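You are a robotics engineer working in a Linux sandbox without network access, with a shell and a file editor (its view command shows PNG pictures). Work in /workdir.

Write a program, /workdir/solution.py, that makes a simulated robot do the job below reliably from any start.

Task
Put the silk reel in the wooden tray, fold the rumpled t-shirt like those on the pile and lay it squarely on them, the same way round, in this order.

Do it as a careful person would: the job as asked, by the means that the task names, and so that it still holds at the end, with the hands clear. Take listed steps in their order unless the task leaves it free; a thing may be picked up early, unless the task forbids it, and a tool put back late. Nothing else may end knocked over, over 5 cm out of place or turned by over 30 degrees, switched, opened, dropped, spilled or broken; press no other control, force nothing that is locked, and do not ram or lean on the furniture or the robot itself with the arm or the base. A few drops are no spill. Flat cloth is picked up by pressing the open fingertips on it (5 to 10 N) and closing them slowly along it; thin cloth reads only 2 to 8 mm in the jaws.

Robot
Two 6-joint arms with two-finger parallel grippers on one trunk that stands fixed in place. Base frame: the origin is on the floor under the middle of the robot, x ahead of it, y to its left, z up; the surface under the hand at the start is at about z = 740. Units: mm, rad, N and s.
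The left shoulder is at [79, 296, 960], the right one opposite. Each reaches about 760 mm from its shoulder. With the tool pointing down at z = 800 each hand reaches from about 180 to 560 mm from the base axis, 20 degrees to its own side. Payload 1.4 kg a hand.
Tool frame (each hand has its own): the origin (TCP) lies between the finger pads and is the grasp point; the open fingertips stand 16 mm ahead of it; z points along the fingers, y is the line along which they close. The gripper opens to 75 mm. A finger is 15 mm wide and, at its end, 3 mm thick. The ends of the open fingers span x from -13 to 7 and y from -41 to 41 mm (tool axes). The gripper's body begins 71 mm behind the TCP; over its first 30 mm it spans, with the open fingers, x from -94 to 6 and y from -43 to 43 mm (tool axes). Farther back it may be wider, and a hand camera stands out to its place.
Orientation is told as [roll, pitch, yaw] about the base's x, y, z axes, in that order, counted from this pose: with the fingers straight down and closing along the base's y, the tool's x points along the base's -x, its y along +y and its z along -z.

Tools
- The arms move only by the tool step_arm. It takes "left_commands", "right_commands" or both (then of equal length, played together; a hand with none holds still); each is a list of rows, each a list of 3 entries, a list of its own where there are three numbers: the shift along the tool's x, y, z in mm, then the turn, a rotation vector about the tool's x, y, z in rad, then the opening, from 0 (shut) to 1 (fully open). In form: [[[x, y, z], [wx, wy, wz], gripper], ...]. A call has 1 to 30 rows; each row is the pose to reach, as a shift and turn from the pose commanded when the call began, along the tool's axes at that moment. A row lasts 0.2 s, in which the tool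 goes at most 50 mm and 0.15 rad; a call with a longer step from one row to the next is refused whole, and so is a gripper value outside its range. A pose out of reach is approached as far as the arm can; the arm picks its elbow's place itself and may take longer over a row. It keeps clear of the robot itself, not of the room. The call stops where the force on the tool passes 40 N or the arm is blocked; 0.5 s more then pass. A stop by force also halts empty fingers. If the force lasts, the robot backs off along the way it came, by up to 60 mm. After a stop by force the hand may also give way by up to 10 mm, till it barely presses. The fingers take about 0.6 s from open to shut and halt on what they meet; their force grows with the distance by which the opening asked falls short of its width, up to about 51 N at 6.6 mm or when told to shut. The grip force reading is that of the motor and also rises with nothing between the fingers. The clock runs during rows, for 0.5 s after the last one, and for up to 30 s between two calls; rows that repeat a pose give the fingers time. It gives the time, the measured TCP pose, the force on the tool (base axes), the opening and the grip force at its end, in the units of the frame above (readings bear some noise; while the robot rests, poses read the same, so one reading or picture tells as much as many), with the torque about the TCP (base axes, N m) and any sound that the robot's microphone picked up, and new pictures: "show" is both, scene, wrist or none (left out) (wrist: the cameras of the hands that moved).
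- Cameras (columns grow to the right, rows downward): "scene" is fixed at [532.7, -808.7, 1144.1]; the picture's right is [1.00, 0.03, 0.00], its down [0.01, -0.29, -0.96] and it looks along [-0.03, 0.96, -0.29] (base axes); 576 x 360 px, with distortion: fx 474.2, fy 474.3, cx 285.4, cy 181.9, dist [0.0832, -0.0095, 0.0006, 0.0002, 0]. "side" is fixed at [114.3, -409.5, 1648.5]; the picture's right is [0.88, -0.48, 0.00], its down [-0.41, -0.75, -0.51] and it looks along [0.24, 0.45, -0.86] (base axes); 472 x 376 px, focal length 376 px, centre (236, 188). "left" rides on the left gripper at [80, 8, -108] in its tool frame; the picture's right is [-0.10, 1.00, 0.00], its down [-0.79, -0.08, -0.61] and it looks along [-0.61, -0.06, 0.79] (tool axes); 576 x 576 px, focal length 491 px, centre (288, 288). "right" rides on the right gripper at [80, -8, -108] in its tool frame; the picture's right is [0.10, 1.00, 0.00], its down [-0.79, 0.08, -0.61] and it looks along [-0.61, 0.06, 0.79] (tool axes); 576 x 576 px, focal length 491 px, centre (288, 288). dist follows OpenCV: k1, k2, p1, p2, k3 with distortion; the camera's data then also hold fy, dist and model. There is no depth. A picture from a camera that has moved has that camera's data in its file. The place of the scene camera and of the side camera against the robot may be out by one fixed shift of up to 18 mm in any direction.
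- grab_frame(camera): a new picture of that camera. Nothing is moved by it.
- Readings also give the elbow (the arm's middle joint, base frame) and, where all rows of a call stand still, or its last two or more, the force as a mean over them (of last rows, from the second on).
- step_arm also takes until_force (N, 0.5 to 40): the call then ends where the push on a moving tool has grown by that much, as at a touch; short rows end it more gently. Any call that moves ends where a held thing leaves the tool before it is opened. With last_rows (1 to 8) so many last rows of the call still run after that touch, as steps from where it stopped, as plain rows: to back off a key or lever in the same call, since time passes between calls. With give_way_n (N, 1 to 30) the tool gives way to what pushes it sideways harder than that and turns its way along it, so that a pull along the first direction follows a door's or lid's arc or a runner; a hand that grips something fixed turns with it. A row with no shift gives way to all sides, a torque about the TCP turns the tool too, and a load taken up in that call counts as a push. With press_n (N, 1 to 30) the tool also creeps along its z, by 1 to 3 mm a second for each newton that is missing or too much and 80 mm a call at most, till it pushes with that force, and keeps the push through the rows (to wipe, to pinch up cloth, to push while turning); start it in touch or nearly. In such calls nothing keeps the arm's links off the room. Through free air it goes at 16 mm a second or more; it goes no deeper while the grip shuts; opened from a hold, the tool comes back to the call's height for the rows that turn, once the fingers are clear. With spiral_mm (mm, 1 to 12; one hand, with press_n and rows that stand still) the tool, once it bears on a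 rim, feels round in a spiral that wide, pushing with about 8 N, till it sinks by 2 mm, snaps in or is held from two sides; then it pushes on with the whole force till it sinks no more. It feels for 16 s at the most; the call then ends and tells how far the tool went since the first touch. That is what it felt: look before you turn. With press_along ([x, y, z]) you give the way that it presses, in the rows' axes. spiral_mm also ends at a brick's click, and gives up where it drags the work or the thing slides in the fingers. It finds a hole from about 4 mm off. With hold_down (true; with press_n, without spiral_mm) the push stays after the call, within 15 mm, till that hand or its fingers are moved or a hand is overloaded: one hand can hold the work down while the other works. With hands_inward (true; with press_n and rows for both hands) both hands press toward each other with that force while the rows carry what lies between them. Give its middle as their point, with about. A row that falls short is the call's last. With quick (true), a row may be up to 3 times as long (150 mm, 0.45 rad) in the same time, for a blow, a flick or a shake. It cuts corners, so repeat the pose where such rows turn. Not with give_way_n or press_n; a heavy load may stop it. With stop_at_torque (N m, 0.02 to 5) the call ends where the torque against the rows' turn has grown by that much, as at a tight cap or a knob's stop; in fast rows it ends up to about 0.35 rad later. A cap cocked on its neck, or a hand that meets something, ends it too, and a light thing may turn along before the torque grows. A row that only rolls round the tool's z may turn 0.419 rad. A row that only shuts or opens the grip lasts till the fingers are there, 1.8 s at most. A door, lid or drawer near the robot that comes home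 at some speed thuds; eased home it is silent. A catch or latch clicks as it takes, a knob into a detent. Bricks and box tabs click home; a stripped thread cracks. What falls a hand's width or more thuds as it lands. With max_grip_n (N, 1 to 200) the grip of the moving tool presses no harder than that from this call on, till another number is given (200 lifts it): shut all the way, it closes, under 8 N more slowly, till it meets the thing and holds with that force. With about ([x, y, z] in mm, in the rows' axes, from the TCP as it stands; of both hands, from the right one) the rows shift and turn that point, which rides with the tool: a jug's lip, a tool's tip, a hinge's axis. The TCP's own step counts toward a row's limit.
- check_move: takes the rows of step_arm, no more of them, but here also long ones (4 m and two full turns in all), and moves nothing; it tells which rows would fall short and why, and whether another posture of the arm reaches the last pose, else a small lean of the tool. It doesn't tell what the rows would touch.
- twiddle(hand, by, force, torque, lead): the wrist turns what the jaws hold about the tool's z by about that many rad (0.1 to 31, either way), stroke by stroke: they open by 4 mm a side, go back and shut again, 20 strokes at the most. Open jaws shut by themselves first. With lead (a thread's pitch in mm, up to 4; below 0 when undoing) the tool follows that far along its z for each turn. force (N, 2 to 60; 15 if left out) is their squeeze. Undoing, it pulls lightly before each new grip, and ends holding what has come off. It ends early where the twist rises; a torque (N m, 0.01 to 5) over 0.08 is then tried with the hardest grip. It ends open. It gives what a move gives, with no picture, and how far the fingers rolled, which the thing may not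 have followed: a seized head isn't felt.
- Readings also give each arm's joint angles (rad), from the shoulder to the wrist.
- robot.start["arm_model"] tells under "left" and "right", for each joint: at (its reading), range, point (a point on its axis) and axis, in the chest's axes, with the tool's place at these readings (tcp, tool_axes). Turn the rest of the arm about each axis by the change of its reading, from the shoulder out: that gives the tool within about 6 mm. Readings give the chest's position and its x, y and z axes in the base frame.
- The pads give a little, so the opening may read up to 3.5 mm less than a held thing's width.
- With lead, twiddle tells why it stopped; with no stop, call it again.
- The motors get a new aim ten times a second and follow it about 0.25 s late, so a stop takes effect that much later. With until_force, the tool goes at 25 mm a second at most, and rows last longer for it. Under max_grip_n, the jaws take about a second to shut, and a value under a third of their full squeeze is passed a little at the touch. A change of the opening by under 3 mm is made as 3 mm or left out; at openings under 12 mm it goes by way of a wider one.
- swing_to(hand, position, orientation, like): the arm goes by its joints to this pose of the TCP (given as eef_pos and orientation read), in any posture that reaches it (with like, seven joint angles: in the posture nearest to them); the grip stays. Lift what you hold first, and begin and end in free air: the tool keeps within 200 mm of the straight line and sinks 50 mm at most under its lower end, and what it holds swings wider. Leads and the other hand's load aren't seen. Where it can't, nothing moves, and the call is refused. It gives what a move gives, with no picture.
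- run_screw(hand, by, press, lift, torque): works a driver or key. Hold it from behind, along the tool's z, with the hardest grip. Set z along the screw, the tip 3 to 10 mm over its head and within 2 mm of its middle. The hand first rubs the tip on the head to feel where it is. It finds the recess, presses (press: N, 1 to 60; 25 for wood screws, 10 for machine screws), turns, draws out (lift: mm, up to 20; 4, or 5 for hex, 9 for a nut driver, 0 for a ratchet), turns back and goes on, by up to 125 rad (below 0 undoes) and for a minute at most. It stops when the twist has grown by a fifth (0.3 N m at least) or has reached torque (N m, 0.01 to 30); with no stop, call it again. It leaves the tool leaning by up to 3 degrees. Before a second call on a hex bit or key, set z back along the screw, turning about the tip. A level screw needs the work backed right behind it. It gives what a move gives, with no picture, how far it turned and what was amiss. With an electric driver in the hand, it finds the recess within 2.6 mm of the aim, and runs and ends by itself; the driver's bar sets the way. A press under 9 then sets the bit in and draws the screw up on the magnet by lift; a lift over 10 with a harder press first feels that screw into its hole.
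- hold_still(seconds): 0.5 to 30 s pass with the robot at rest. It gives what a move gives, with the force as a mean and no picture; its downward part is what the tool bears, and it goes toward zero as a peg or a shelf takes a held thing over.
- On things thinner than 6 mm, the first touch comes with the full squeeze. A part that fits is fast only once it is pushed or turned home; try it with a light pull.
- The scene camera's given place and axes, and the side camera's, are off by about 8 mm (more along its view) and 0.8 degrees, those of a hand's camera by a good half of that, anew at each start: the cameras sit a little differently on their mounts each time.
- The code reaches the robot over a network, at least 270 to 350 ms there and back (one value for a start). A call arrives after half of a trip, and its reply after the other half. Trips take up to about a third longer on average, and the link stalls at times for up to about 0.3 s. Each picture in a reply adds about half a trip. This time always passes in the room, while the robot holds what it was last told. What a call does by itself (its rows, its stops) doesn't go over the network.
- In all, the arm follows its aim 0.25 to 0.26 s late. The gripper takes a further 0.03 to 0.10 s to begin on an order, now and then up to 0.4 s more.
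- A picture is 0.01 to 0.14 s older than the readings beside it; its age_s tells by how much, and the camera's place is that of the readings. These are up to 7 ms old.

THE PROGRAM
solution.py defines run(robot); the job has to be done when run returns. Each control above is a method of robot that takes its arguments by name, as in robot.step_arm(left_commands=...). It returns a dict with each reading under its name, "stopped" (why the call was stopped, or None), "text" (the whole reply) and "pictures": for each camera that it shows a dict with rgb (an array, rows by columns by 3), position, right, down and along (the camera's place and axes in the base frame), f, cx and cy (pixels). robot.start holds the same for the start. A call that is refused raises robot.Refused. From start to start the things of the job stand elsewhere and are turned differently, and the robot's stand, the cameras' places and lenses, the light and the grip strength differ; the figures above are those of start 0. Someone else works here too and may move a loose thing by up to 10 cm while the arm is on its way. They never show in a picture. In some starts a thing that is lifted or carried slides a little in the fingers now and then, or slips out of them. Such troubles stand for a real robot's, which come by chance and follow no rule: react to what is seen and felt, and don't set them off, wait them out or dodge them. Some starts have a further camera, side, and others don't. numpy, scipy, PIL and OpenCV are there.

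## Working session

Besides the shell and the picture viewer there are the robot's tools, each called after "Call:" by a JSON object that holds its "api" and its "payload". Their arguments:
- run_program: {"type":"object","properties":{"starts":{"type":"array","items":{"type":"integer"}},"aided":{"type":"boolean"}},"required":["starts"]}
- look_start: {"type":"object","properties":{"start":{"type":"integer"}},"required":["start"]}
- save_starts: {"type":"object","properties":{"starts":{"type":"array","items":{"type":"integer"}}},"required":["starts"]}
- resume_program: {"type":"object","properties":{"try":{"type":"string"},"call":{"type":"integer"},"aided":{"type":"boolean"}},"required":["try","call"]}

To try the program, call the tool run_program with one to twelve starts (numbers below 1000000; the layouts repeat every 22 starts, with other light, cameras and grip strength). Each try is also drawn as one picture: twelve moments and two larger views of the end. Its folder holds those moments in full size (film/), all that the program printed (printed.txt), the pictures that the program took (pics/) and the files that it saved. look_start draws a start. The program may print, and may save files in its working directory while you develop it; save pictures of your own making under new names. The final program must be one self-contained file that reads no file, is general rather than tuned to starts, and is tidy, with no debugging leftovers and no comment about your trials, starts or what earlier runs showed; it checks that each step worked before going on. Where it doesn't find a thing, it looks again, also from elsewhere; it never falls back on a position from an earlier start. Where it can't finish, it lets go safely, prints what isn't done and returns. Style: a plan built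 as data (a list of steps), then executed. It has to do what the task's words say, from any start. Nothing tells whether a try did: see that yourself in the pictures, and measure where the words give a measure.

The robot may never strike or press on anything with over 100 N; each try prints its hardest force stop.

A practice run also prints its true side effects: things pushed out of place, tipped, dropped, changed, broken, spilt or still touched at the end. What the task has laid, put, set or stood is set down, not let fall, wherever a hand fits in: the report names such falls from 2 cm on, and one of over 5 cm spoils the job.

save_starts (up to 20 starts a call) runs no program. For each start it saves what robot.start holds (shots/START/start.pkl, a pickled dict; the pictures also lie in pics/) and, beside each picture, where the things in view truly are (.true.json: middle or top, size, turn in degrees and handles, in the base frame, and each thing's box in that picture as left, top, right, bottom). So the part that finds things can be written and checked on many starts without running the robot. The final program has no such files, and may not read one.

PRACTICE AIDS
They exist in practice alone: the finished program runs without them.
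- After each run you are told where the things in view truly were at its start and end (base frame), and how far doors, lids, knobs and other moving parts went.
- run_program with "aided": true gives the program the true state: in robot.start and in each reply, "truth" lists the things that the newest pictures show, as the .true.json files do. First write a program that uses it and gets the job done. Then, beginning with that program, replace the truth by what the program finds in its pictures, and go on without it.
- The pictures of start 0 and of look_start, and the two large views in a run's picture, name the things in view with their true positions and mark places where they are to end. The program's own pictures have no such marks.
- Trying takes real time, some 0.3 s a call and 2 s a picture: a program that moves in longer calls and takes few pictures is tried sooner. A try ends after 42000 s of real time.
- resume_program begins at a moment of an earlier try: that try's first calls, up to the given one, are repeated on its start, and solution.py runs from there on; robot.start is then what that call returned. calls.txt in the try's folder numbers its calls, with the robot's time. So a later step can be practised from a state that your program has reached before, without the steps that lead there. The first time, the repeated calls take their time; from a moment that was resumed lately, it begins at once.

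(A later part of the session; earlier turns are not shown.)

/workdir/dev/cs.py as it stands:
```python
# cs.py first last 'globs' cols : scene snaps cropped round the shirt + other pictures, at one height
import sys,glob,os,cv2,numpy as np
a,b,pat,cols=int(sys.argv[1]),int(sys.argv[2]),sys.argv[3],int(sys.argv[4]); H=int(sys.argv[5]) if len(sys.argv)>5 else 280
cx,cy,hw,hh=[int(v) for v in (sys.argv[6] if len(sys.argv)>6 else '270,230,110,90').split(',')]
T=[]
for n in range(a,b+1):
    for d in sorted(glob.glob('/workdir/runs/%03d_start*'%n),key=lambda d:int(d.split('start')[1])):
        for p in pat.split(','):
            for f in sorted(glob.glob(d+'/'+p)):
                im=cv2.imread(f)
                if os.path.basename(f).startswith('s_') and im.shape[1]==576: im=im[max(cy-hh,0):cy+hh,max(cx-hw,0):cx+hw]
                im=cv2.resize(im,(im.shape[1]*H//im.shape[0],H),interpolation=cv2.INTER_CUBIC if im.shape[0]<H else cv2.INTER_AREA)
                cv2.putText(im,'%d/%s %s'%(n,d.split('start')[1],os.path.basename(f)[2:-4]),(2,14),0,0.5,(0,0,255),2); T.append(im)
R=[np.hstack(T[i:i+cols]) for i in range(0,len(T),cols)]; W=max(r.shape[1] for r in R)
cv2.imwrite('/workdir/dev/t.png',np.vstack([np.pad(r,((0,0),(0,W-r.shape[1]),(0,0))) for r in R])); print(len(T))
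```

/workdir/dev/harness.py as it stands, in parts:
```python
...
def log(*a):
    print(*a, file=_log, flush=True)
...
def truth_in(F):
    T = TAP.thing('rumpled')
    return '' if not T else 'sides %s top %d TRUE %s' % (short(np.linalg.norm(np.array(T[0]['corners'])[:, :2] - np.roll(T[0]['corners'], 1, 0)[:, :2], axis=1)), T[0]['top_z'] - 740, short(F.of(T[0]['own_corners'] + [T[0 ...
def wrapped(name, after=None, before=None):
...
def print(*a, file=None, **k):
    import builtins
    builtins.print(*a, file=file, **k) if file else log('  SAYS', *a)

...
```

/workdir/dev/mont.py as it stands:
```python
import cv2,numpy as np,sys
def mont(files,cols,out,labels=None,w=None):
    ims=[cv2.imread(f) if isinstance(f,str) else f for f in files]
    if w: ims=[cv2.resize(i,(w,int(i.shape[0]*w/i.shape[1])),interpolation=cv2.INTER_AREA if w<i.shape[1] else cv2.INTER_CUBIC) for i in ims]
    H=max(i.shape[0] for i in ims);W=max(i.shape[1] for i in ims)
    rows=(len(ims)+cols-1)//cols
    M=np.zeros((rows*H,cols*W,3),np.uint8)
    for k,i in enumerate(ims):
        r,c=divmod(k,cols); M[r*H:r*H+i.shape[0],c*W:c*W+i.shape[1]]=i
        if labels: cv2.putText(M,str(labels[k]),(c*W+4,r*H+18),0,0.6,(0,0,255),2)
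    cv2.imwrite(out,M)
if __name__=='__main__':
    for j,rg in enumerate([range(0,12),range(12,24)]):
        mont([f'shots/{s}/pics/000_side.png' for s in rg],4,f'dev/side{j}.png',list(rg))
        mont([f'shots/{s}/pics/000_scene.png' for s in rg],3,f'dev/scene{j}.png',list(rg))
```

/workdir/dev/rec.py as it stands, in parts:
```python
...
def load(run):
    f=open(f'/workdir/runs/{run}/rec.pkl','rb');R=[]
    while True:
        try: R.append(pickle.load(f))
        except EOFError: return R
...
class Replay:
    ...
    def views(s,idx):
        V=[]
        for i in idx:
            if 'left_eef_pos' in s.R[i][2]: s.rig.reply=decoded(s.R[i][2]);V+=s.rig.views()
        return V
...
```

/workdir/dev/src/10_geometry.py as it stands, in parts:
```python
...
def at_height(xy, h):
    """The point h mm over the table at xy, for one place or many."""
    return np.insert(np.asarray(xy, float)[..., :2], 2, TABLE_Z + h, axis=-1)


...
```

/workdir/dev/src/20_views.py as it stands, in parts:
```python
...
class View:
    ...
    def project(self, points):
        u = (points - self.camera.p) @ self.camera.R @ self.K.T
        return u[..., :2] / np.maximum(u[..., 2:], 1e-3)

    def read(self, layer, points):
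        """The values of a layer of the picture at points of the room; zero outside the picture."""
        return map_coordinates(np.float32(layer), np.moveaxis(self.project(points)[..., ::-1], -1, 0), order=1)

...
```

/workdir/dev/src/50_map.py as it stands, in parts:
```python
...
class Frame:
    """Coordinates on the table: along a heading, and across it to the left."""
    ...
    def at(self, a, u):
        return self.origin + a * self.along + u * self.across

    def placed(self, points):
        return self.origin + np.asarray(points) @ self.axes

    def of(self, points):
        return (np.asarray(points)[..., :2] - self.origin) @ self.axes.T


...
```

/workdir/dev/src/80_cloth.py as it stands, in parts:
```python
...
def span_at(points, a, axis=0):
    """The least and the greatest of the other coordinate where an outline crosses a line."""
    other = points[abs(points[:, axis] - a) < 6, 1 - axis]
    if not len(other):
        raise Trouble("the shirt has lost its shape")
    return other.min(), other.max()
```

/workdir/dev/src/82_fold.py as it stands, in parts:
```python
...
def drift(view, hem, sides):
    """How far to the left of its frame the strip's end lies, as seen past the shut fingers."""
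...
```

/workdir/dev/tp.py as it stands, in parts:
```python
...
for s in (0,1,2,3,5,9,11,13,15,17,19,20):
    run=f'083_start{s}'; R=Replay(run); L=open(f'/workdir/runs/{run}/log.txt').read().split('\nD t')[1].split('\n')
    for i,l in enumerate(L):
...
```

View /workdir/dev/t.png

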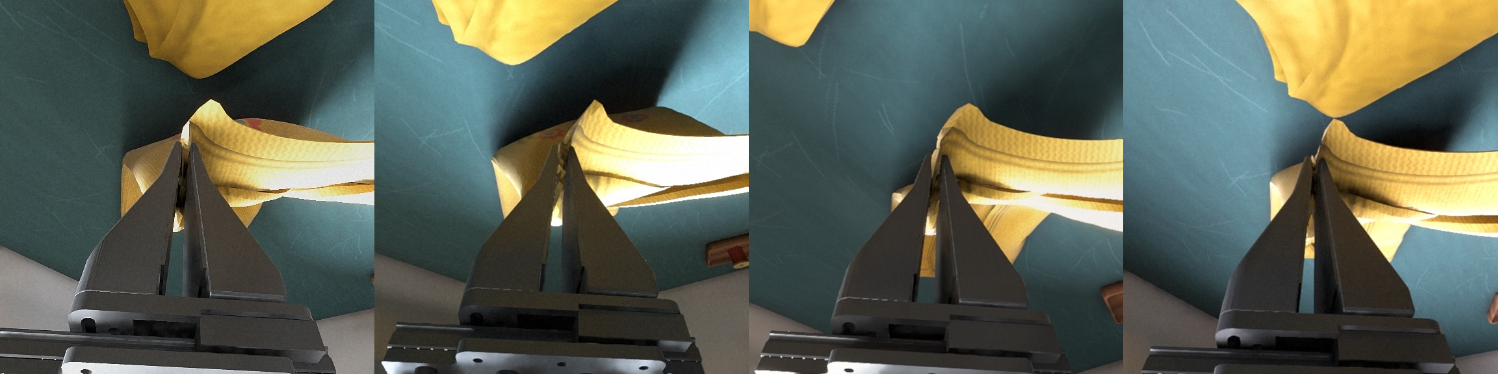

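```bash
cd /workdir/dev; cat > th.py <<'E'
from rec import *
import re
T=[]
for s in (0,1,2,3,5,9,11,13,15,17,19,20):
    run='083_start%d'%s; R=Replay(run); k=int(glob.glob(f'/workdir/runs/{run}/h_*_r.jpg')[0].split('_')[-2])
    st=pickle.load(open(f'/workdir/runs/{run}/state_B.pkl','rb'))[1]; hem=Frame(*st['hem'][1:]); pts=hem.of(st['shirt'])
    def corners(i):
        while not [t for t in R.R[i][2].get('truth') or [] if t['name'].startswith('rumpled') and 'own_corners' in t]: i-=1
        return hem.of([t for t in R.R[i][2]['truth'] if t['name'].startswith('rumpled')][0]['own_corners'][:2])
    kb=int(re.search(r'#STATE B (\d+)',open(f'/workdir/runs/{run}/log.txt').read()).group(1)); kc=int(re.search(r'#STATE C (\d+)',open(f'/workdir/runs/{run}/log.txt').read()).group(1))
    true=corners(k)-corners(kb); later=corners(kc)-corners(k)
    V=R.views([k]); v=[v for v in V if v.arm.hand=='right'][0]
    land=hem.of(st['landing'])[0]; F=Frame(hem.at(land,0),hem.angle)
    A_,U=np.meshgrid(np.arange(200,-50,-1),np.arange(190,-150,-1),indexing='ij'); P=at_height(F.placed(np.dstack([A_,U])),5)
    im=cv2.remap(v.rgb,v.project(P).astype('f4'),None,1)[...,::-1].copy()
    d=drift(v,F,span_at(pts,45)); print(run,'d',d,'land %.0f'%land,np.round(span_at(pts,45)),'true',true.round().tolist(),'later',later.round().tolist())
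    for a,u in pts[pts[:,0]<120]: cv2.circle(im,(int(190-u-d),int(200-a)),1,(255,0,0),-1)
    cv2.putText(im,run,(2,14),0,.5,(0,0,255),1); T.append(im)
cv2.imwrite('t.png',np.vstack([np.hstack(T[i:i+4]) for i in (0,4,8)]))
E
python3 th.py
```

```text
083_start0 d -4 land 220 [-89.  91.] true [[227.0, 1.0], [226.0, 1.0]] later [[-8.0, -14.0], [-8.0, 2.0]]
083_start1 d -3 land 239 [-102.   96.] true [[235.0, 3.0], [239.0, 5.0]] later [[-3.0, -8.0], [-2.0, 1.0]]
083_start2 d 3 land 223 [-94.  92.] true [[226.0, 13.0], [228.0, 12.0]] later [[-9.0, -4.0], [-19.0, -2.0]]
083_start3 d 32 land 228 [-89.  92.] true [[244.0, 23.0], [248.0, 24.0]] later [[-12.0, -12.0], [-19.0, -6.0]]
083_start5 d 3 land 221 [-89.  89.] true [[217.0, 12.0], [218.0, 12.0]] later [[-4.0, -4.0], [-1.0, 1.0]]
083_start9 d 5 land 224 [-89.  90.] true [[224.0, 14.0], [228.0, 15.0]] later [[-2.0, -1.0], [-1.0, -0.0]]
083_start11 d -5 land 234 [-94.  98.] true [[239.0, -0.0], [237.0, -0.0]] later [[-2.0, -1.0], [-1.0, 0.0]]
083_start13 d 9 land 196 [-95.  95.] true [[194.0, 15.0], [197.0, 15.0]] later [[-1.0, -1.0], [1.0, -1.0]]
083_start15 d 6 land 227 [-89.  90.] true [[223.0, 9.0], [225.0, 10.0]] later [[-4.0, -6.0], [-5.0, -1.0]]
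083_start17 d 29 land 229 [-86.  85.] true [[240.0, 21.0], [237.0, 23.0]] later [[-2.0, 2.0], [-8.0, -6.0]]
083_start19 d -6 land 226 [-92.  93.] true [[228.0, 2.0], [226.0, 2.0]] later [[-2.0, -2.0], [-3.0, 1.0]]
083_start20 d -2 land 200 [-89.  91.] true [[197.0, 3.0], [197.0, 5.0]] later [[-5.0, -8.0], [-1.0, 1.0]]
```

View /workdir/dev/t.png

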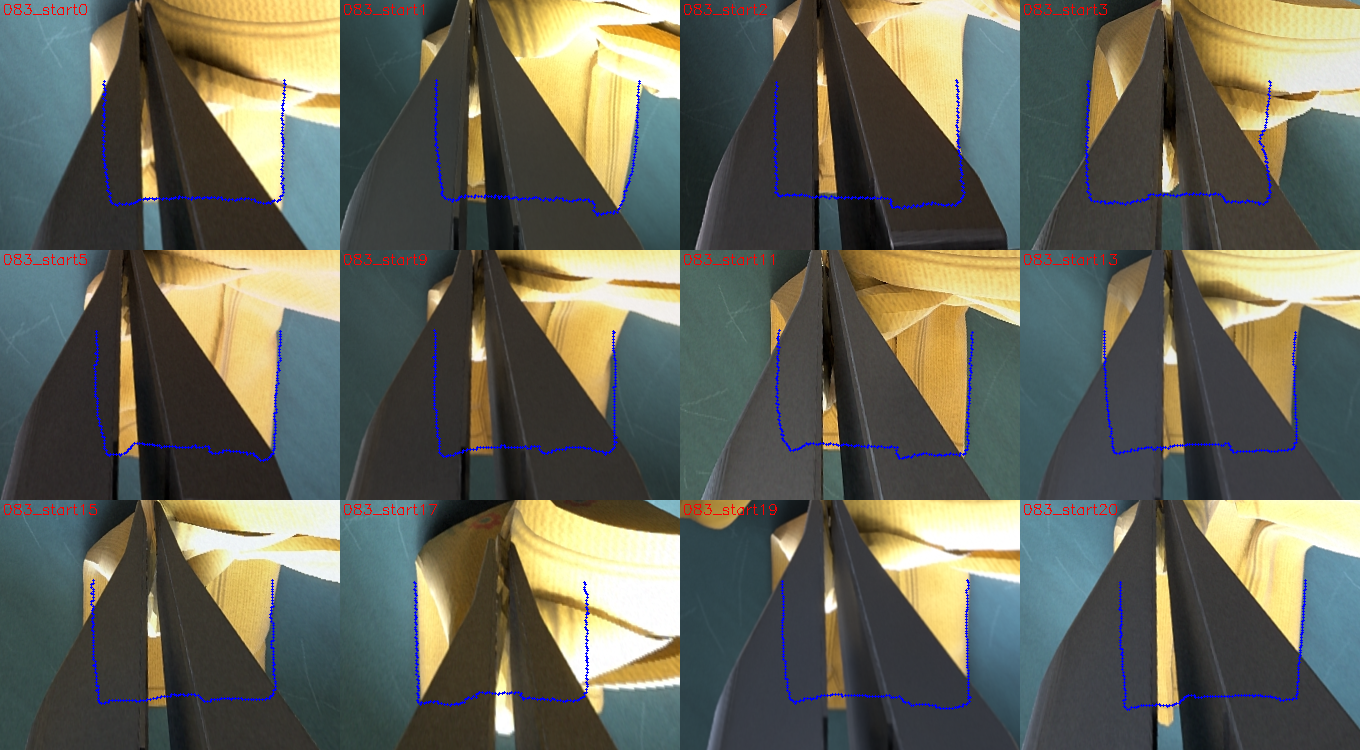

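```bash
cd /workdir/dev; python3 cs.py 83 83 'o_*_b.jpg' 12 300; cp t.png t1.png; python3 cs.py 83 83 'o_*_a.jpg' 6 330; python3 - <<'E'
import cv2,numpy as np
a,b=cv2.imread('t.png'),cv2.imread('t1.png'); b=cv2.resize(b,None,fx=a.shape[1]/b.shape[1],fy=a.shape[1]/b.shape[1],interpolation=cv2.INTER_AREA); cv2.imwrite('t.png',np.vstack([a,b]))
E
for s in 0 1 2 11 13 20; do echo == $s; awk '/^A t/,/^C t/' ../runs/083_start$s/log.txt | grep -E 'seen|pinch' | cut -c1-180; done
```

```text
12
12
== 0
  pinch l+2 r+0 l off[0,-2,2] ang[-38,-17,0] w4.2 r off[-2,1,0] ang[-9,18,0] w4.8
  seen 4 area 114 a -223..222 [-161,95] [-157,93] [-212,92] [-166,97] sides [254,345,353,416] top 21 TRUE [[-222,-155],[-194,41],[115,-55],[120,-234],[202,15]]
  pinch l-2 r+2 l off[1,-1,-3] ang[55,5,0] w2.0 r off[3,-3,4] ang[54,4,-1] w2.0
  seen 4 area 76 a -221..215 [-106,72] [-105,76] [-101,84] [-104,88] sides [179,406,188,418] top 27 TRUE [[-216,-44],[-197,20],[109,-44],[117,36],[198,4]]
== 1
  pinch l+2 r-4 l off[0,3,-1] ang[-42,-13,1] w2.8 r off[0,7,1] ang[32,38,2] w2.2
  seen 4 area 108 a -251..195 [-133,98] [-150,99] [-201,99] [-134,98] sides [227,345,333,417] top 33 TRUE [[-239,-109],[-188,32],[112,-63],[93,-228],[191,-6]]
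  pinch l-2 r-2 l off[0,-3,-4] ang[46,10,0] w1.8 r off[3,-2,2] ang[54,14,-1] w1.8
  seen 4 area 82 a -250..194 [-106,81] [-119,85] [-111,82] [-99,87] sides [181,440,140,416] top 36 TRUE [[-238,-82],[-190,16],[110,-75],[87,-4],[188,-18]]
== 2
  pinch l-6 r-8 l off[-1,-3,2] ang[-45,-11,-1] w2.9 r off[-3,-2,0] ang[0,22,0] w2.6
  seen 5 area 112 a -224..216 [-158,93] [-158,94] [-211,98] [-146,105] sides [250,317,357,415] top 21 TRUE [[-229,-163],[-211,43],[115,-40],[80,-220],[189,7]]
  pinch l-0 r+10 l off[3,-1,1] ang[57,4,-1] w2.1 r off[5,-2,-1] ang[57,7,-1] w5.2
  seen 4 area 74 a -226..213 [-102,86] [-96,85] [-90,84] [-85,85] sides [186,434,153,414] top 39 TRUE [[-238,-59],[-210,31],[109,-59],[70,35],[187,-16]]
== 11
  pinch l-2 r-0 l off[-2,-2,2] ang[-31,-14,0] w4.0 r off[-4,4,1] ang[42,36,1] w2.4
  seen 6 area 114 a -243..196 [-161,95] [-166,96] [-216,91] [-183,91] sides [254,348,339,411] top 29 TRUE [[-242,-155],[-198,24],[106,-55],[96,-247],[183,-15]]
  pinch l+0 r+2 l off[2,-4,0] ang[52,6,-1] w2.0 r off[2,-3,1] ang[53,9,-1] w1.8
  seen 4 area 79 a -237..200 [-107,81] [-110,84] [-106,86] [-101,87] sides [188,418,172,411] top 31 TRUE [[-240,-66],[-201,9],[106,-60],[90,27],[181,-20]]
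== 13
  pinch l-0 r-2 l off[-1,0,1] ang[-23,0,0] w5.0 r off[-4,0,-5] ang[-4,13,0] w3.0
  seen 4 area 110 a -226..218 [-147,96] [-146,100] [-202,99] [-148,100] sides [247,344,336,423] top 19 TRUE [[-231,-141],[-218,40],[105,-48],[103,-219],[194,25]]
  pinch l-2 r+4 l off[2,-4,-4] ang[44,14,-1] w2.1 r off[2,-4,-1] ang[45,4,-1] w1.9
  seen 4 area 77 a -223..215 [-110,77] [-106,85] [-97,86] [-97,88] sides [188,408,179,424] top 26 TRUE [[-228,-52],[-219,16],[103,-62],[97,32],[192,10]]
== 20
  pinch l-2 r-2 l off[0,-1,1] ang[-15,1,0] w3.0 r off[-1,3,-2] ang[2,21,1] w3.4
  seen 4 area 112 a -232..216 [-144,109] [-146,106] [-205,98] [-150,99] sides [248,346,347,417] top 24 TRUE [[-230,-134],[-225,58],[110,-53],[109,-225],[199,18]]
  pinch l-2 r+2 l off[0,-3,-4] ang[43,15,-1] w2.3 r off[2,-3,2] ang[42,4,-1] w2.7
  seen 4 area 78 a -230..216 [-100,74] [-106,81] [-104,84] [-105,91] sides [175,409,190,421] top 24 TRUE [[-211,-33],[-228,22],[113,-64],[117,30],[199,10]]
```

View /workdir/dev/t.png

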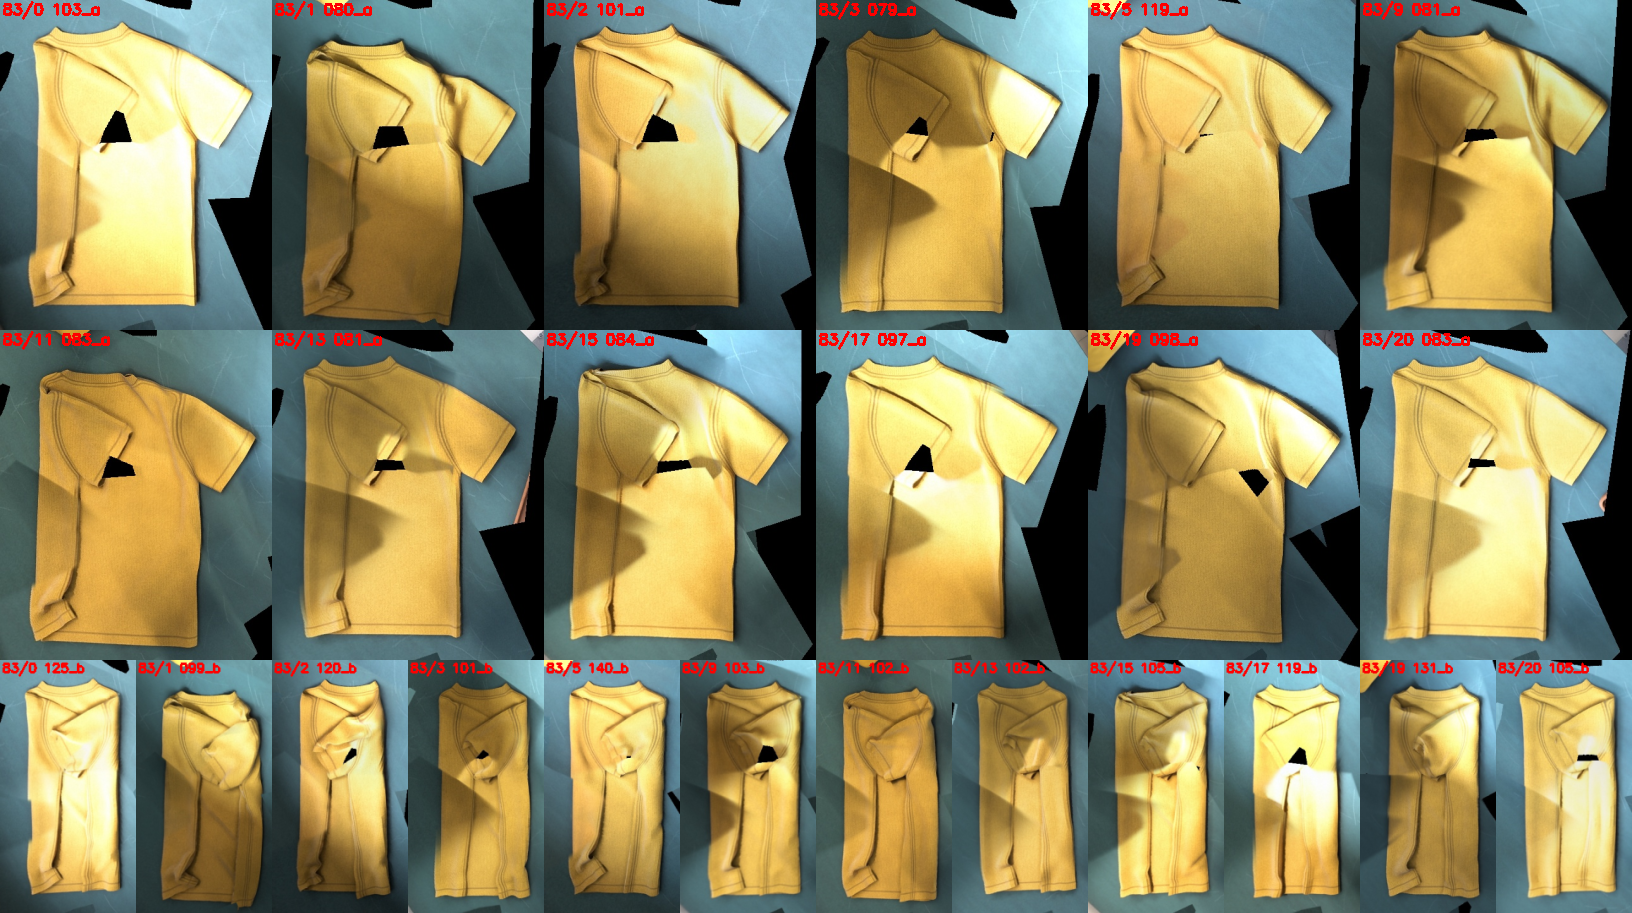

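```bash
cd /workdir/dev; for r in 066 083; do for s in 1 11 19 0; do echo == $r $s; awk '/^A t/,/^B t/' ../runs/${r}_start$s/log.txt | grep -vE '^#|^[AB] t' | cut -c1-170; done; done; python3 - <<'E'
import cv2,glob,numpy as np
R=[]
for r in ('066','083'):
    row=[]
    for s in (1,11):
        d=f'/workdir/runs/{r}_start{s}/'
        row+=[cv2.resize(cv2.imread(glob.glob(d+'p_*_Ar.jpg')[-1]),(300,300)),cv2.resize(cv2.imread(glob.glob(d+'o_*_a.jpg')[0]),(248,300))]
    R.append(np.hstack(row))
cv2.imwrite('/workdir/dev/t.png',np.vstack(R))
E
```

```text
== 066 1
  place -135 [540,110] hem to 5
  pinch l+2 r-0 l off[-1,3,-1] ang[-28,-15,0] w4.4 r off[0,5,2] ang[48,38,1] w1.8
  hold l off[-5,-3,-5] ang[-90,-10,23] w2.8 r off[7,1,-1] ang[-40,-16,29] w1.8
  down l off[-2,-5,4] ang[-109,10,40] w2.8 r off[5,5,2] ang[-78,1,-1] w1.8
  seen 4 area 109 a -246..194 [-139,106] [-146,105] [-199,100] [-153,93] sides [244,342,341,415] top 35 TRUE [[-240,-117],[-211,39],[117,-48],[93,-226],[192,3]]
== 066 11
  place -125 [540,90] hem to 5
  pinch l-2 r-2 l off[-2,-1,2] ang[-35,-13,0] w4.0 r off[-6,4,-1] ang[42,36,1] w2.0
  hold l off[-4,-3,-7] ang[-91,-7,22] w3.7 r off[4,3,0] ang[-40,-11,24] w2.0
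  down l off[-6,-2,0] ang[-112,4,34] w3.5 r off[1,4,2] ang[-83,1,0] w1.8
  seen 5 area 113 a -232..205 [-160,92] [-161,89] [-221,88] [-176,95] sides [252,341,353,411] top 27 TRUE [[-237,-157],[-197,28],[117,-55],[101,-249],[190,-12]]
== 066 19
  place -125 [540,110] hem to 5
  pinch l-4 r-4 l off[0,1,2] ang[-37,9,0] w3.8 r off[-1,6,-1] ang[15,33,2] w4.3
  hold l off[-3,-6,-6] ang[-89,-9,21] w2.2 r off[7,7,0] ang[-40,-13,24] w2.4
  down l off[-6,-4,-4] ang[-112,2,33] w2.2 r off[3,4,3] ang[-81,1,1] w2.4
   JUMP 0.95 [8, 1, 4] 9
  seen 4 area 109 a -235..208 [-151,93] [-152,92] [-209,94] [-149,97] sides [240,332,323,408] top 26 TRUE [[-233,-143],[-202,30],[111,-58],[83,-226],[192,5]]
== 066 0
  place -135 [540,70] hem to 5
77 CHECK left hand would fall short: row 10, 11 (row 10: the arm would meet the other arm; short by 4.0 mm and 0.017 rad; another posture of the arm reaches the last pose
right hand would fall short: row 11 (
  pinch l+0 r-2 l off[1,-3,2] ang[-39,-16,0] w4.1 r off[-4,1,-1] ang[-9,17,0] w3.1
  hold l off[-7,-4,-4] ang[-95,-10,22] w3.9 r off[9,4,0] ang[-41,-14,26] w2.9
  down l off[-5,-5,-2] ang[-111,12,41] w3.7 r off[6,5,3] ang[-83,2,-1] w2.9
  seen 4 area 109 a -222..219 [-156,96] [-154,96] [-199,98] [-147,103] sides [253,325,343,414] top 25 TRUE [[-218,-151],[-206,42],[115,-55],[102,-212],[199,23]]
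== 083 1
  place -125 [540,110] hem to 5
  pinch l+2 r-4 l off[0,3,-1] ang[-42,-13,1] w2.8 r off[0,7,1] ang[32,38,2] w2.2
  hold l off[-3,-4,-6] ang[-88,-8,21] w2.6 r off[6,2,-1] ang[-39,-12,27] w1.6
  down l off[-4,-5,-1] ang[-114,-1,32] w2.4 r off[4,5,2] ang[-81,1,1] w1.6
  seen 4 area 108 a -251..195 [-133,98] [-150,99] [-201,99] [-134,98] sides [227,345,333,417] top 33 TRUE [[-239,-109],[-188,32],[112,-63],[93,-228],[191,-6]]
== 083 11
  place -125 [540,90] hem to 5
  pinch l-2 r-0 l off[-2,-2,2] ang[-31,-14,0] w4.0 r off[-4,4,1] ang[42,36,1] w2.4
  hold l off[-1,-3,-5] ang[-91,-9,22] w3.5 r off[2,1,-2] ang[-40,-12,22] w2.2
  down l off[-5,-2,1] ang[-111,5,34] w3.5 r off[0,4,1] ang[-83,3,0] w2.2
  seen 6 area 114 a -243..196 [-161,95] [-166,96] [-216,91] [-183,91] sides [254,348,339,411] top 29 TRUE [[-242,-155],[-198,24],[106,-55],[96,-247],[183,-15]]
== 083 19
  place -135 [520,110] hem to 5
  pinch l-4 r-2 l off[1,1,2] ang[-38,10,0] w4.6 r off[-2,10,0] ang[14,33,2] w3.5
  hold l off[-3,-5,-3] ang[-89,-10,22] w4.1 r off[7,5,-2] ang[-38,-15,28] w3.2
  down l off[-4,-3,0] ang[-114,3,34] w3.8 r off[1,2,1] ang[-77,3,-2] w3.0
  seen 4 area 114 a -235..211 [-156,98] [-157,96] [-218,91] [-164,92] sides [253,338,339,412] top 29 TRUE [[-234,-144],[-200,33],[112,-55],[95,-236],[194,-2]]
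== 083 0
  place -125 [540,70] hem to 5
79 CHECK left hand would fall short: row 22, 23 (row 22: the arm would meet the other arm; short by 8.0 mm and 0.087 rad; another posture of the arm reaches the last pose
right hand would fall short: row 22, 
  pinch l+2 r+0 l off[0,-2,2] ang[-38,-17,0] w4.2 r off[-2,1,0] ang[-9,18,0] w4.8
  hold l off[-4,-2,-5] ang[-95,-10,21] w3.7 r off[7,3,1] ang[-41,-13,23] w2.7
  down l off[-5,-3,-4] ang[-118,-1,34] w3.7 r off[2,4,3] ang[-85,1,1] w2.7
  seen 4 area 114 a -223..222 [-161,95] [-157,93] [-212,92] [-166,97] sides [254,345,353,416] top 21 TRUE [[-222,-155],[-194,41],[115,-55],[120,-234],[202,15]]
```

```bash
cd /workdir/dev; cat src/00_head.py src/50_map.py src/60_find.py src/70_reel.py
```

```text
"""Put the silk reel in the tray, fold the t-shirt and lay it on the pile."""
from collections import namedtuple
from itertools import product

import cv2
import numpy as np
from scipy.linalg import block_diag
from scipy.ndimage import map_coordinates
from scipy.optimize import least_squares
from scipy.spatial.transform import Rotation

cv2.setNumThreads(1)

HANDS = ("left", "right")
SIDE = {"left": 1.0, "right": -1.0}
OTHER = {"left": "right", "right": "left"}
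TABLE_Z, TABLE_FRONT = 740.0, 200.0      # the top, and from where on it is in easy reach
OPEN = 75.0


class Trouble(Exception):
    """A step cannot be finished."""


class Stopped(Trouble):
    """A move was cut short."""


# ---------------------------------------------------------------- maps of the table

MAP_ORIGIN, MAP_SIZE, MAP_STEP = np.array([100.0, -760.0]), (400, 760), 2.0


def to_cells(xy):
    return (np.asarray(xy, float)[..., :2] - MAP_ORIGIN) / MAP_STEP


def to_places(cells):
    return np.asarray(cells, float) * MAP_STEP + MAP_ORIGIN


def solid(mask, radius):
    """The mask without its parts that are too thin to hold a disc."""
    size = 2 * int(round(radius / MAP_STEP)) + 1
    return cv2.morphologyEx(np.uint8(mask), cv2.MORPH_OPEN, cv2.getStructuringElement(cv2.MORPH_ELLIPSE, (size, size))) > 0


def painted(outline):
    mask = np.zeros(MAP_SIZE[::-1], np.uint8)
    cv2.fillPoly(mask, [np.round(to_cells(outline)).astype(np.int32)], 1)
    return mask


def outlines(mask, least=0.0):
    """The outer outlines of a mask's patches from the least area on, the largest first."""
    found = [to_places(c[:, 0]) for c in cv2.findContours(np.uint8(mask), cv2.RETR_EXTERNAL, cv2.CHAIN_APPROX_NONE)[0]]
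    return sorted((outline for outline in found if area(outline) >= least), key=area, reverse=True)


def area(outline):
    return cv2.contourArea(np.asarray(outline, np.float32))


def clearance(mask):
    """For each cell, how far it lies outside the mask; inside it is negative."""
    inside, outside = (cv2.distanceTransform(np.uint8(m), cv2.DIST_L2, cv2.DIST_MASK_PRECISE) for m in (mask > 0, mask == 0))
    return (outside - inside + np.where(mask > 0, 0.5, -0.5)) * MAP_STEP


def read_map(layer, places):
    return map_coordinates(layer, np.moveaxis(to_cells(places)[..., ::-1], -1, 0), order=1, mode="nearest")


class TableMap:
    """Several views merged as seen from above, at the level h mm over the table.

    A thing that stands up hides the table behind it from some views, so a sight of bare table counts most."""

    def __init__(self, views, h=2.0):
        votes = np.zeros(MAP_SIZE[::-1] + (5,), np.float32)
        for view in views:
            depths = view.depths(h)
            weight = view.clear() * (depths < 900) * (300 / depths) ** 3
            layers = np.dstack([*view.colours, np.ones_like(weight)]) * weight[..., None]
            votes += view.warp(layers.astype(np.float32), MAP_ORIGIN, MAP_SIZE, MAP_STEP, h)
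        self.seen = votes[..., 4] > 0
        winner = (votes * [3, 1, 1, 1, 0.01]).argmax(axis=2)
        self.table, self.cloth, self.wood, self.red = (self.seen & (winner == k) for k in range(4))

    def taken(self):
        """Where something other than bare table was seen."""
        return solid(self.seen & ~self.table, 4)


class Frame:
    """Coordinates on the table: along a heading, and across it to the left."""

    def __init__(self, origin, angle):
        self.origin, self.angle = np.array(origin, float)[:2], angle
        self.along, self.across = self.axes = np.array([direction(angle), direction(angle + np.pi / 2)])

    def at(self, a, u):
        return self.origin + a * self.along + u * self.across

    def placed(self, points):
        return self.origin + np.asarray(points) @ self.axes

    def of(self, points):
        return (np.asarray(points)[..., :2] - self.origin) @ self.axes.T


def dotted(corners, spacing=8.0):
    """Points at even steps along a chain of corners."""
    lengths = np.r_[0, np.cumsum(np.linalg.norm(np.diff(corners, axis=0), axis=1))]
    return resampled(corners, lengths, np.linspace(0, lengths[-1], int(lengths[-1] / spacing) + 1))


def fit_edge(shape, outline, origins, angles):
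    """The frame, near one of the origins and angles, that lays a shape on the outline; and the mean miss."""
    distance, points = clearance(painted(outline)), dotted(shape)
    turns = np.array([points @ Frame((0, 0), angle).axes for angle in angles])
    misses = np.minimum(abs(read_map(distance, origins[:, None, None] + turns)), 20).mean(axis=2)
    i, j = np.unravel_index(misses.argmin(), misses.shape)
    fit = least_squares(lambda x: read_map(distance, Frame(x[:2], x[2]).placed(points)), [*origins[i], angles[j]],
                        loss="soft_l1", f_scale=2, x_scale=[1, 1, 0.01])
    return Frame(fit.x[:2], fit.x[2]), float(abs(fit.fun).mean())


def box(size):
    """Points round a rectangle about the origin."""
    return dotted(np.array([(1, 1), (-1, 1), (-1, -1), (1, -1), (1, 1)]) * size / 2)


# ---------------------------------------------------------------- looking for things

# Viewpoints for either hand: distance from the shoulder, inward swing, height, tilt and turn (mm and degrees).
SURVEY = [(230, -15, 195, -15, 0), (300, -12, 250, 0, 0), (330, 15, 200, 10, 85), (400, 10, 150, 0, 40),
          (400, 10, 150, 0, -40), (480, 20, 180, 15, 0), (320, 33, 245, 0, 0), (230, 35, 195, -15, 0)]
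OUTSKIRTS = [(250, 0, 230, 10, 80), (420, -5, 220, 15, 60), (500, 0, 220, 20, 0), (380, 25, 260, 20, -30)]
PARKING = (300, -12, 250, 0, 0)

# Ways to watch a place: the fingertips' height, their least and greatest tilt, and the place's angle off their axis.
Look = namedtuple("Look", "height least most angle")
STEEPLY, ASLANT, PAST_A_LOAD = Look(210, -0.3, 0.2, 0.48), Look(150, 0.3, 0.4, 0.48), Look(230, -0.1, 0.4, 0.29)

REEL_RADIUS, REEL_LENGTH = 16.5, 42.0
TRAY_SIZE, TRAY_HEIGHT, TRAY_FLOOR = np.array([130.0, 110.0]), 20.0, 5.0
PILE_HEIGHT = 42.0
FOLDED = np.array([(-114, 0), (-114, 92), (88, 92), (114, 57), (102, 35), (102, -35), (114, -57), (88, -92),
                   (-114, -92), (-114, 0)], float)       # outline of a folded shirt, the collar ahead

Sight = namedtuple("Sight", "frame sure lying", defaults=(False,))


def viewpoint(hand, radius, inward, height, tilt, turn):
    swing = -SIDE[hand] * np.radians(inward)
    place = shoulder(hand)[:2] + radius * direction(swing)
    return Goal(at_height(place, height), swing + SIDE[hand] * np.radians(turn), np.radians(tilt), LOOK)


def alone(hand, goal):
    """A station for one hand, with the other out of its way."""
    return {hand: goal, OTHER[hand]: viewpoint(OTHER[hand], *PARKING)}


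def nearer_hand(place):
    return min(HANDS, key=lambda hand: reach(hand, place))


def watching(hand, place, level=0.0, turn=0.0, look=STEEPLY):
    """A goal from which the hand's camera has a place in the clear part of its picture."""
    h, yaw = look.height + 0.6 * level, azimuth(hand, place) + turn
    tilt = np.clip((reach(hand, place) - 520) / 460, look.least, look.most)
    camera, ray = np.array([(82, 0, -124), (-np.sin(look.angle), 0, np.cos(look.angle))]) @ attitude(yaw, tilt).T
    middle = camera - ray * (h - level + camera[2]) / ray[2]
    return Goal(at_height(place - middle[:2], h), yaw, tilt, LOOK)


def gaze(rig, viewpoints):
    return [view for v in viewpoints for view in rig.look({hand: viewpoint(hand, *v) for hand in HANDS}).values()]


def inspect(rig, hand, place, level=0.0, look=STEEPLY):
    """Views of a place from the two sides that suit the arm best."""
    turns = np.arange(-1.6, 1.7, 0.2)
    stations = [alone(hand, watching(hand, place, level, turn, look)) for turn in turns]
    costs = postures(rig.arms, stations)[1] + 3 * turns ** 2
    first = np.argmin(costs[:-4] + costs[4:])
    return [rig.look(stations[index])[hand] for index in (first, first + 4)]


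def locate(rig, name, find, last, level, look=STEEPLY, hand=None):
    """Looks closely where a thing was last seen. Follows it if it has moved, and searches the table if it is gone."""
    searches, place = [SURVEY, OUTSKIRTS, SURVEY], last and last.frame.origin
    for _ in range(8):
        if place is not None:
            sight = find(inspect(rig, hand or nearer_hand(place), place, level, look))
            if sight and sight.sure and norm(sight.frame.origin - place) < 50:
                return sight
        elif searches:
            sight = find(gaze(rig, searches.pop(0)))
        place = sight and sight.frame.origin
    raise Trouble(f"the {name} is not to be seen")


def find_tray(views):
    """The frame of the tray, along its longer side."""
    for outline in outlines(solid(TableMap(views, TRAY_HEIGHT).wood, 5), 3000):
        middle, sides, degrees = cv2.minAreaRect(np.float32(outline))
        if min(sides) > 55 and max(sides) < 175 and middle[0] > TABLE_FRONT:
            frame = Frame(middle, np.radians(degrees + 90 * (sides[1] > sides[0])))
            return Sight(frame, np.all(abs(np.sort(sides)[::-1] - TRAY_SIZE) < 16))
    return None


def reel_surface():
    """Points on an upright reel about its middle, their normals, and which of them lie on the thread."""
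    ring = np.array([[*direction(angle), 0] for angle in np.arange(16) * np.pi / 8])
    up = np.tile([0.0, 0.0, 1.0], (16, 1))
    bands = [(14.5 * ring + z * up, ring) for z in (-14, -5, 5, 13)]
    bands += [(radius * ring + end * REEL_LENGTH / 2 * up, end * up) for end in (-1, 1) for radius in (8, 14.5)]
    points, normals = map(np.vstack, zip(*bands))
    return points, normals, normals[:, 2] == 0


def reel_match(views, middles, axes):
    """For each of the middles, the share of the reel's visible surface that has the right colour in the views."""
    points, normals, thread = reel_surface()
    points, right, total = middles[:, None] + points @ axes.T, 0.0, 1e-6
    for view in views:
        weight = np.maximum(normals @ axes.T @ unit(view.camera.p - middles.mean(axis=0)) - 0.25, 0)
        weight = weight * view.read(view.clear(), points)
        red, table = (view.read(layer, points) for layer in (view.colours.red, view.colours.table))
        right = right + np.sum(weight * np.where(thread, red, 1 - red - table), axis=1)
        total = total + weight.sum(axis=1)
    return right / (total + 1)


def find_reel(views):
    """The reel, standing or lying; a lying reel's frame runs along its axis."""
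    best, sight = 0.55, None
    stances = [(False, 0.0)] + [(True, angle) for angle in np.arange(8) * np.pi / 8]
    patches = outlines(solid(TableMap(views, 12).red, 2), 80)
    for patch in [patch for patch in patches if area(patch) < 2500 and patch[:, 0].min() > TABLE_FRONT][:8]:
        for lying, angle in stances:
            axes, middle = turned(2, angle) @ turned(1, lying * np.pi / 2), patch.mean(axis=0)
            for step in (5.0, 1.0):
                places = middle + step * np.mgrid[-4:5, -4:5].reshape(2, -1).T
                match = reel_match(views, at_height(places, REEL_RADIUS if lying else REEL_LENGTH / 2), axes)
                middle = places[match > match.max() - 0.015].mean(axis=0)
            if match.max() > best:
                best, sight = match.max(), Sight(Frame(middle, angle), match.max() > 0.75, lying)
    return sight


def find_pile(views):
    """The frame of the pile's top shirt, toward its collar."""
    for outline in outlines(solid(TableMap(views, PILE_HEIGHT - 8).cloth, 4), 15000):
        if area(outline) < 60000:
            middle, _, degrees = cv2.minAreaRect(np.float32(outline))
            frame, miss = fit_edge(FOLDED, outline, np.array([middle]), np.radians(degrees + np.arange(0, 360, 90)))
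            return Sight(frame, miss < 6)
    return None


# ---------------------------------------------------------------- the reel

EASY_REACH, GRASP_HEIGHT, CARRY_HEIGHT = 650.0, 24.0, 100.0
FIRM = (0.5, 0.5, 0.1, 0.03, 0.02)


def see_reel(job):
    job.reel = locate(job.rig, "silk reel", find_reel, job.reel, REEL_LENGTH / 2, ASLANT)


def see_tray(job, look=STEEPLY, hand=None):
    job.tray = locate(job.rig, "tray", find_tray, job.tray, TRAY_HEIGHT, look, hand)


def sees_reel_and_tray(job):
    see_tray(job)
    see_reel(job)
    return True


def reel_is_in_tray(job):
    see_reel(job)
    see_tray(job)
    return bool(np.all(abs(job.tray.frame.of(job.reel.frame.origin)) < TRAY_SIZE / 2 - REEL_RADIUS))


def halfway_place(job):
    """A bare place that both hands reach."""
    places = np.mgrid[400:721:10, -250:251:10].reshape(2, -1).T.astype(float)
    farthest = np.max([np.linalg.norm(places - shoulder(hand)[:2], axis=1) for hand in HANDS], axis=0)
    room = read_map(clearance(job.room.taken() | ~solid(job.room.seen, 10)), places)
    return places[np.argmin(crowding(room, 55, 10) + crowding(-farthest, -560, 60))]


def reel_hold(hand, place, floor, yaw, tilt):
    """The goal at which the pads lie beside a reel that rests at the place."""
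    return Goal(at_height(place, floor + GRASP_HEIGHT) + TIP[2] * attitude(yaw, tilt)[:, 2], yaw, tilt, FIRM)


def best_hold(rig, hand, reel, target):
    """The yaws at the reel and at the target, and the one tilt for both, that suit the arm best."""
    start = reel.frame.origin
    yaw = facing(hand, start, reel.frame.angle + np.pi / 2) if reel.lying else azimuth(hand, start)
    choices = [(yaw, azimuth(hand, target) + turn, tilt) for turn in (0, -0.6, 0.6, -1.2, 1.2)
               for tilt in (0.3, 0.45, 0.6, 0.75)]
    costs = [postures(rig.arms, [alone(hand, reel_hold(hand, place, 0, choice[end], choice[2])) for choice in choices])[1]
             for end, place in enumerate((start, target))]
    return choices[np.argmin(sum(costs) + [abs(choice[1] - azimuth(hand, target)) for choice in choices])]


def take_reel(job, hand, floor, yaw, tilt):
    rig, place = job.rig, job.reel.frame.origin
    above = rig.backed_off({hand: reel_hold(hand, place, floor, yaw, tilt)}, 120)[hand]
    seen = find_reel([rig.look(alone(hand, above))[hand]])
    if not seen or norm(seen.frame.origin - place) > 24:
        raise Trouble("the reel is no longer where it was")
    hold = {hand: reel_hold(hand, (place + seen.frame.origin) / 2, floor, yaw, tilt)}
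    rig.move(rig.backed_off(hold, 60), hold, speed=100, rest=1)
    rig.arms[hand].held_from = hold[hand]
    rig.set_jaws([hand], [50.0, 42.0, 0.0])
    rig.move(lifted(hold, CARRY_HEIGHT), speed=120)
    check_hold(rig, [hand], REEL_RADIUS)


def is_over_tray(job, view):
    """Whether the view shows no bare table where the tray should be."""
    inside = np.mgrid[-1:1:15j, -1:1:15j].reshape(2, -1).T * (TRAY_SIZE / 2 - 8)
    points = at_height(job.tray.frame.placed(inside), TRAY_HEIGHT / 2)
    return view.read(view.colours.table & (view.clear() > 0), points).mean() < 0.04


def carry_reel(job):
    """Takes the reel toward the tray; where no hand reaches both, to a place from which the other hand can.

    Returns whether it went all the way."""
    rig, start, tray = job.rig, job.reel.frame.origin, job.tray.frame.origin
    hand = min(HANDS, key=lambda hand: max(reach(hand, start), reach(hand, tray)))
    direct = reach(hand, tray) < EASY_REACH and reach(hand, start) < EASY_REACH + 70
    direct = direct or nearer_hand(start) == nearer_hand(tray) or reach(nearer_hand(tray), start) < EASY_REACH + 40
    hand, target = (hand, tray) if direct else (nearer_hand(start), halfway_place(job))
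    yaw, end_yaw, tilt = best_hold(rig, hand, job.reel, target)
    lower = (REEL_LENGTH / 2 - REEL_RADIUS) * job.reel.lying
    take_reel(job, hand, -lower, yaw, tilt)
    for _ in range(4):
        hold = {hand: reel_hold(hand, target, TRAY_FLOOR * direct - lower - 1, end_yaw, tilt)}
        view = rig.look(lifted(hold, CARRY_HEIGHT))[hand]
        check_hold(rig, [hand], REEL_RADIUS)
        if not direct or is_over_tray(job, view):
            break
        see_tray(job, PAST_A_LOAD, hand)
        target = job.tray.frame.origin
    else:
        raise Trouble("the hand does not get over the tray")
    job.reel = job.reel._replace(frame=Frame(target, end_yaw))
    rig.move(lifted(hold, 15), speed=120)
    rig.arms[hand].held_from = hold[hand]
    rig.move(hold, speed=40, rest=1)
    rig.set_jaws([hand], [42.0, 50.0])
    rig.move(rig.backed_off(hold, 60), lifted(rig.backed_off(hold, 60), 50), speed=120)
    rig.open_with_next_move()
    return direct


def put_reel_in_tray(job):
    if not carry_reel(job):
        see_reel(job)
        carry_reel(job)
```

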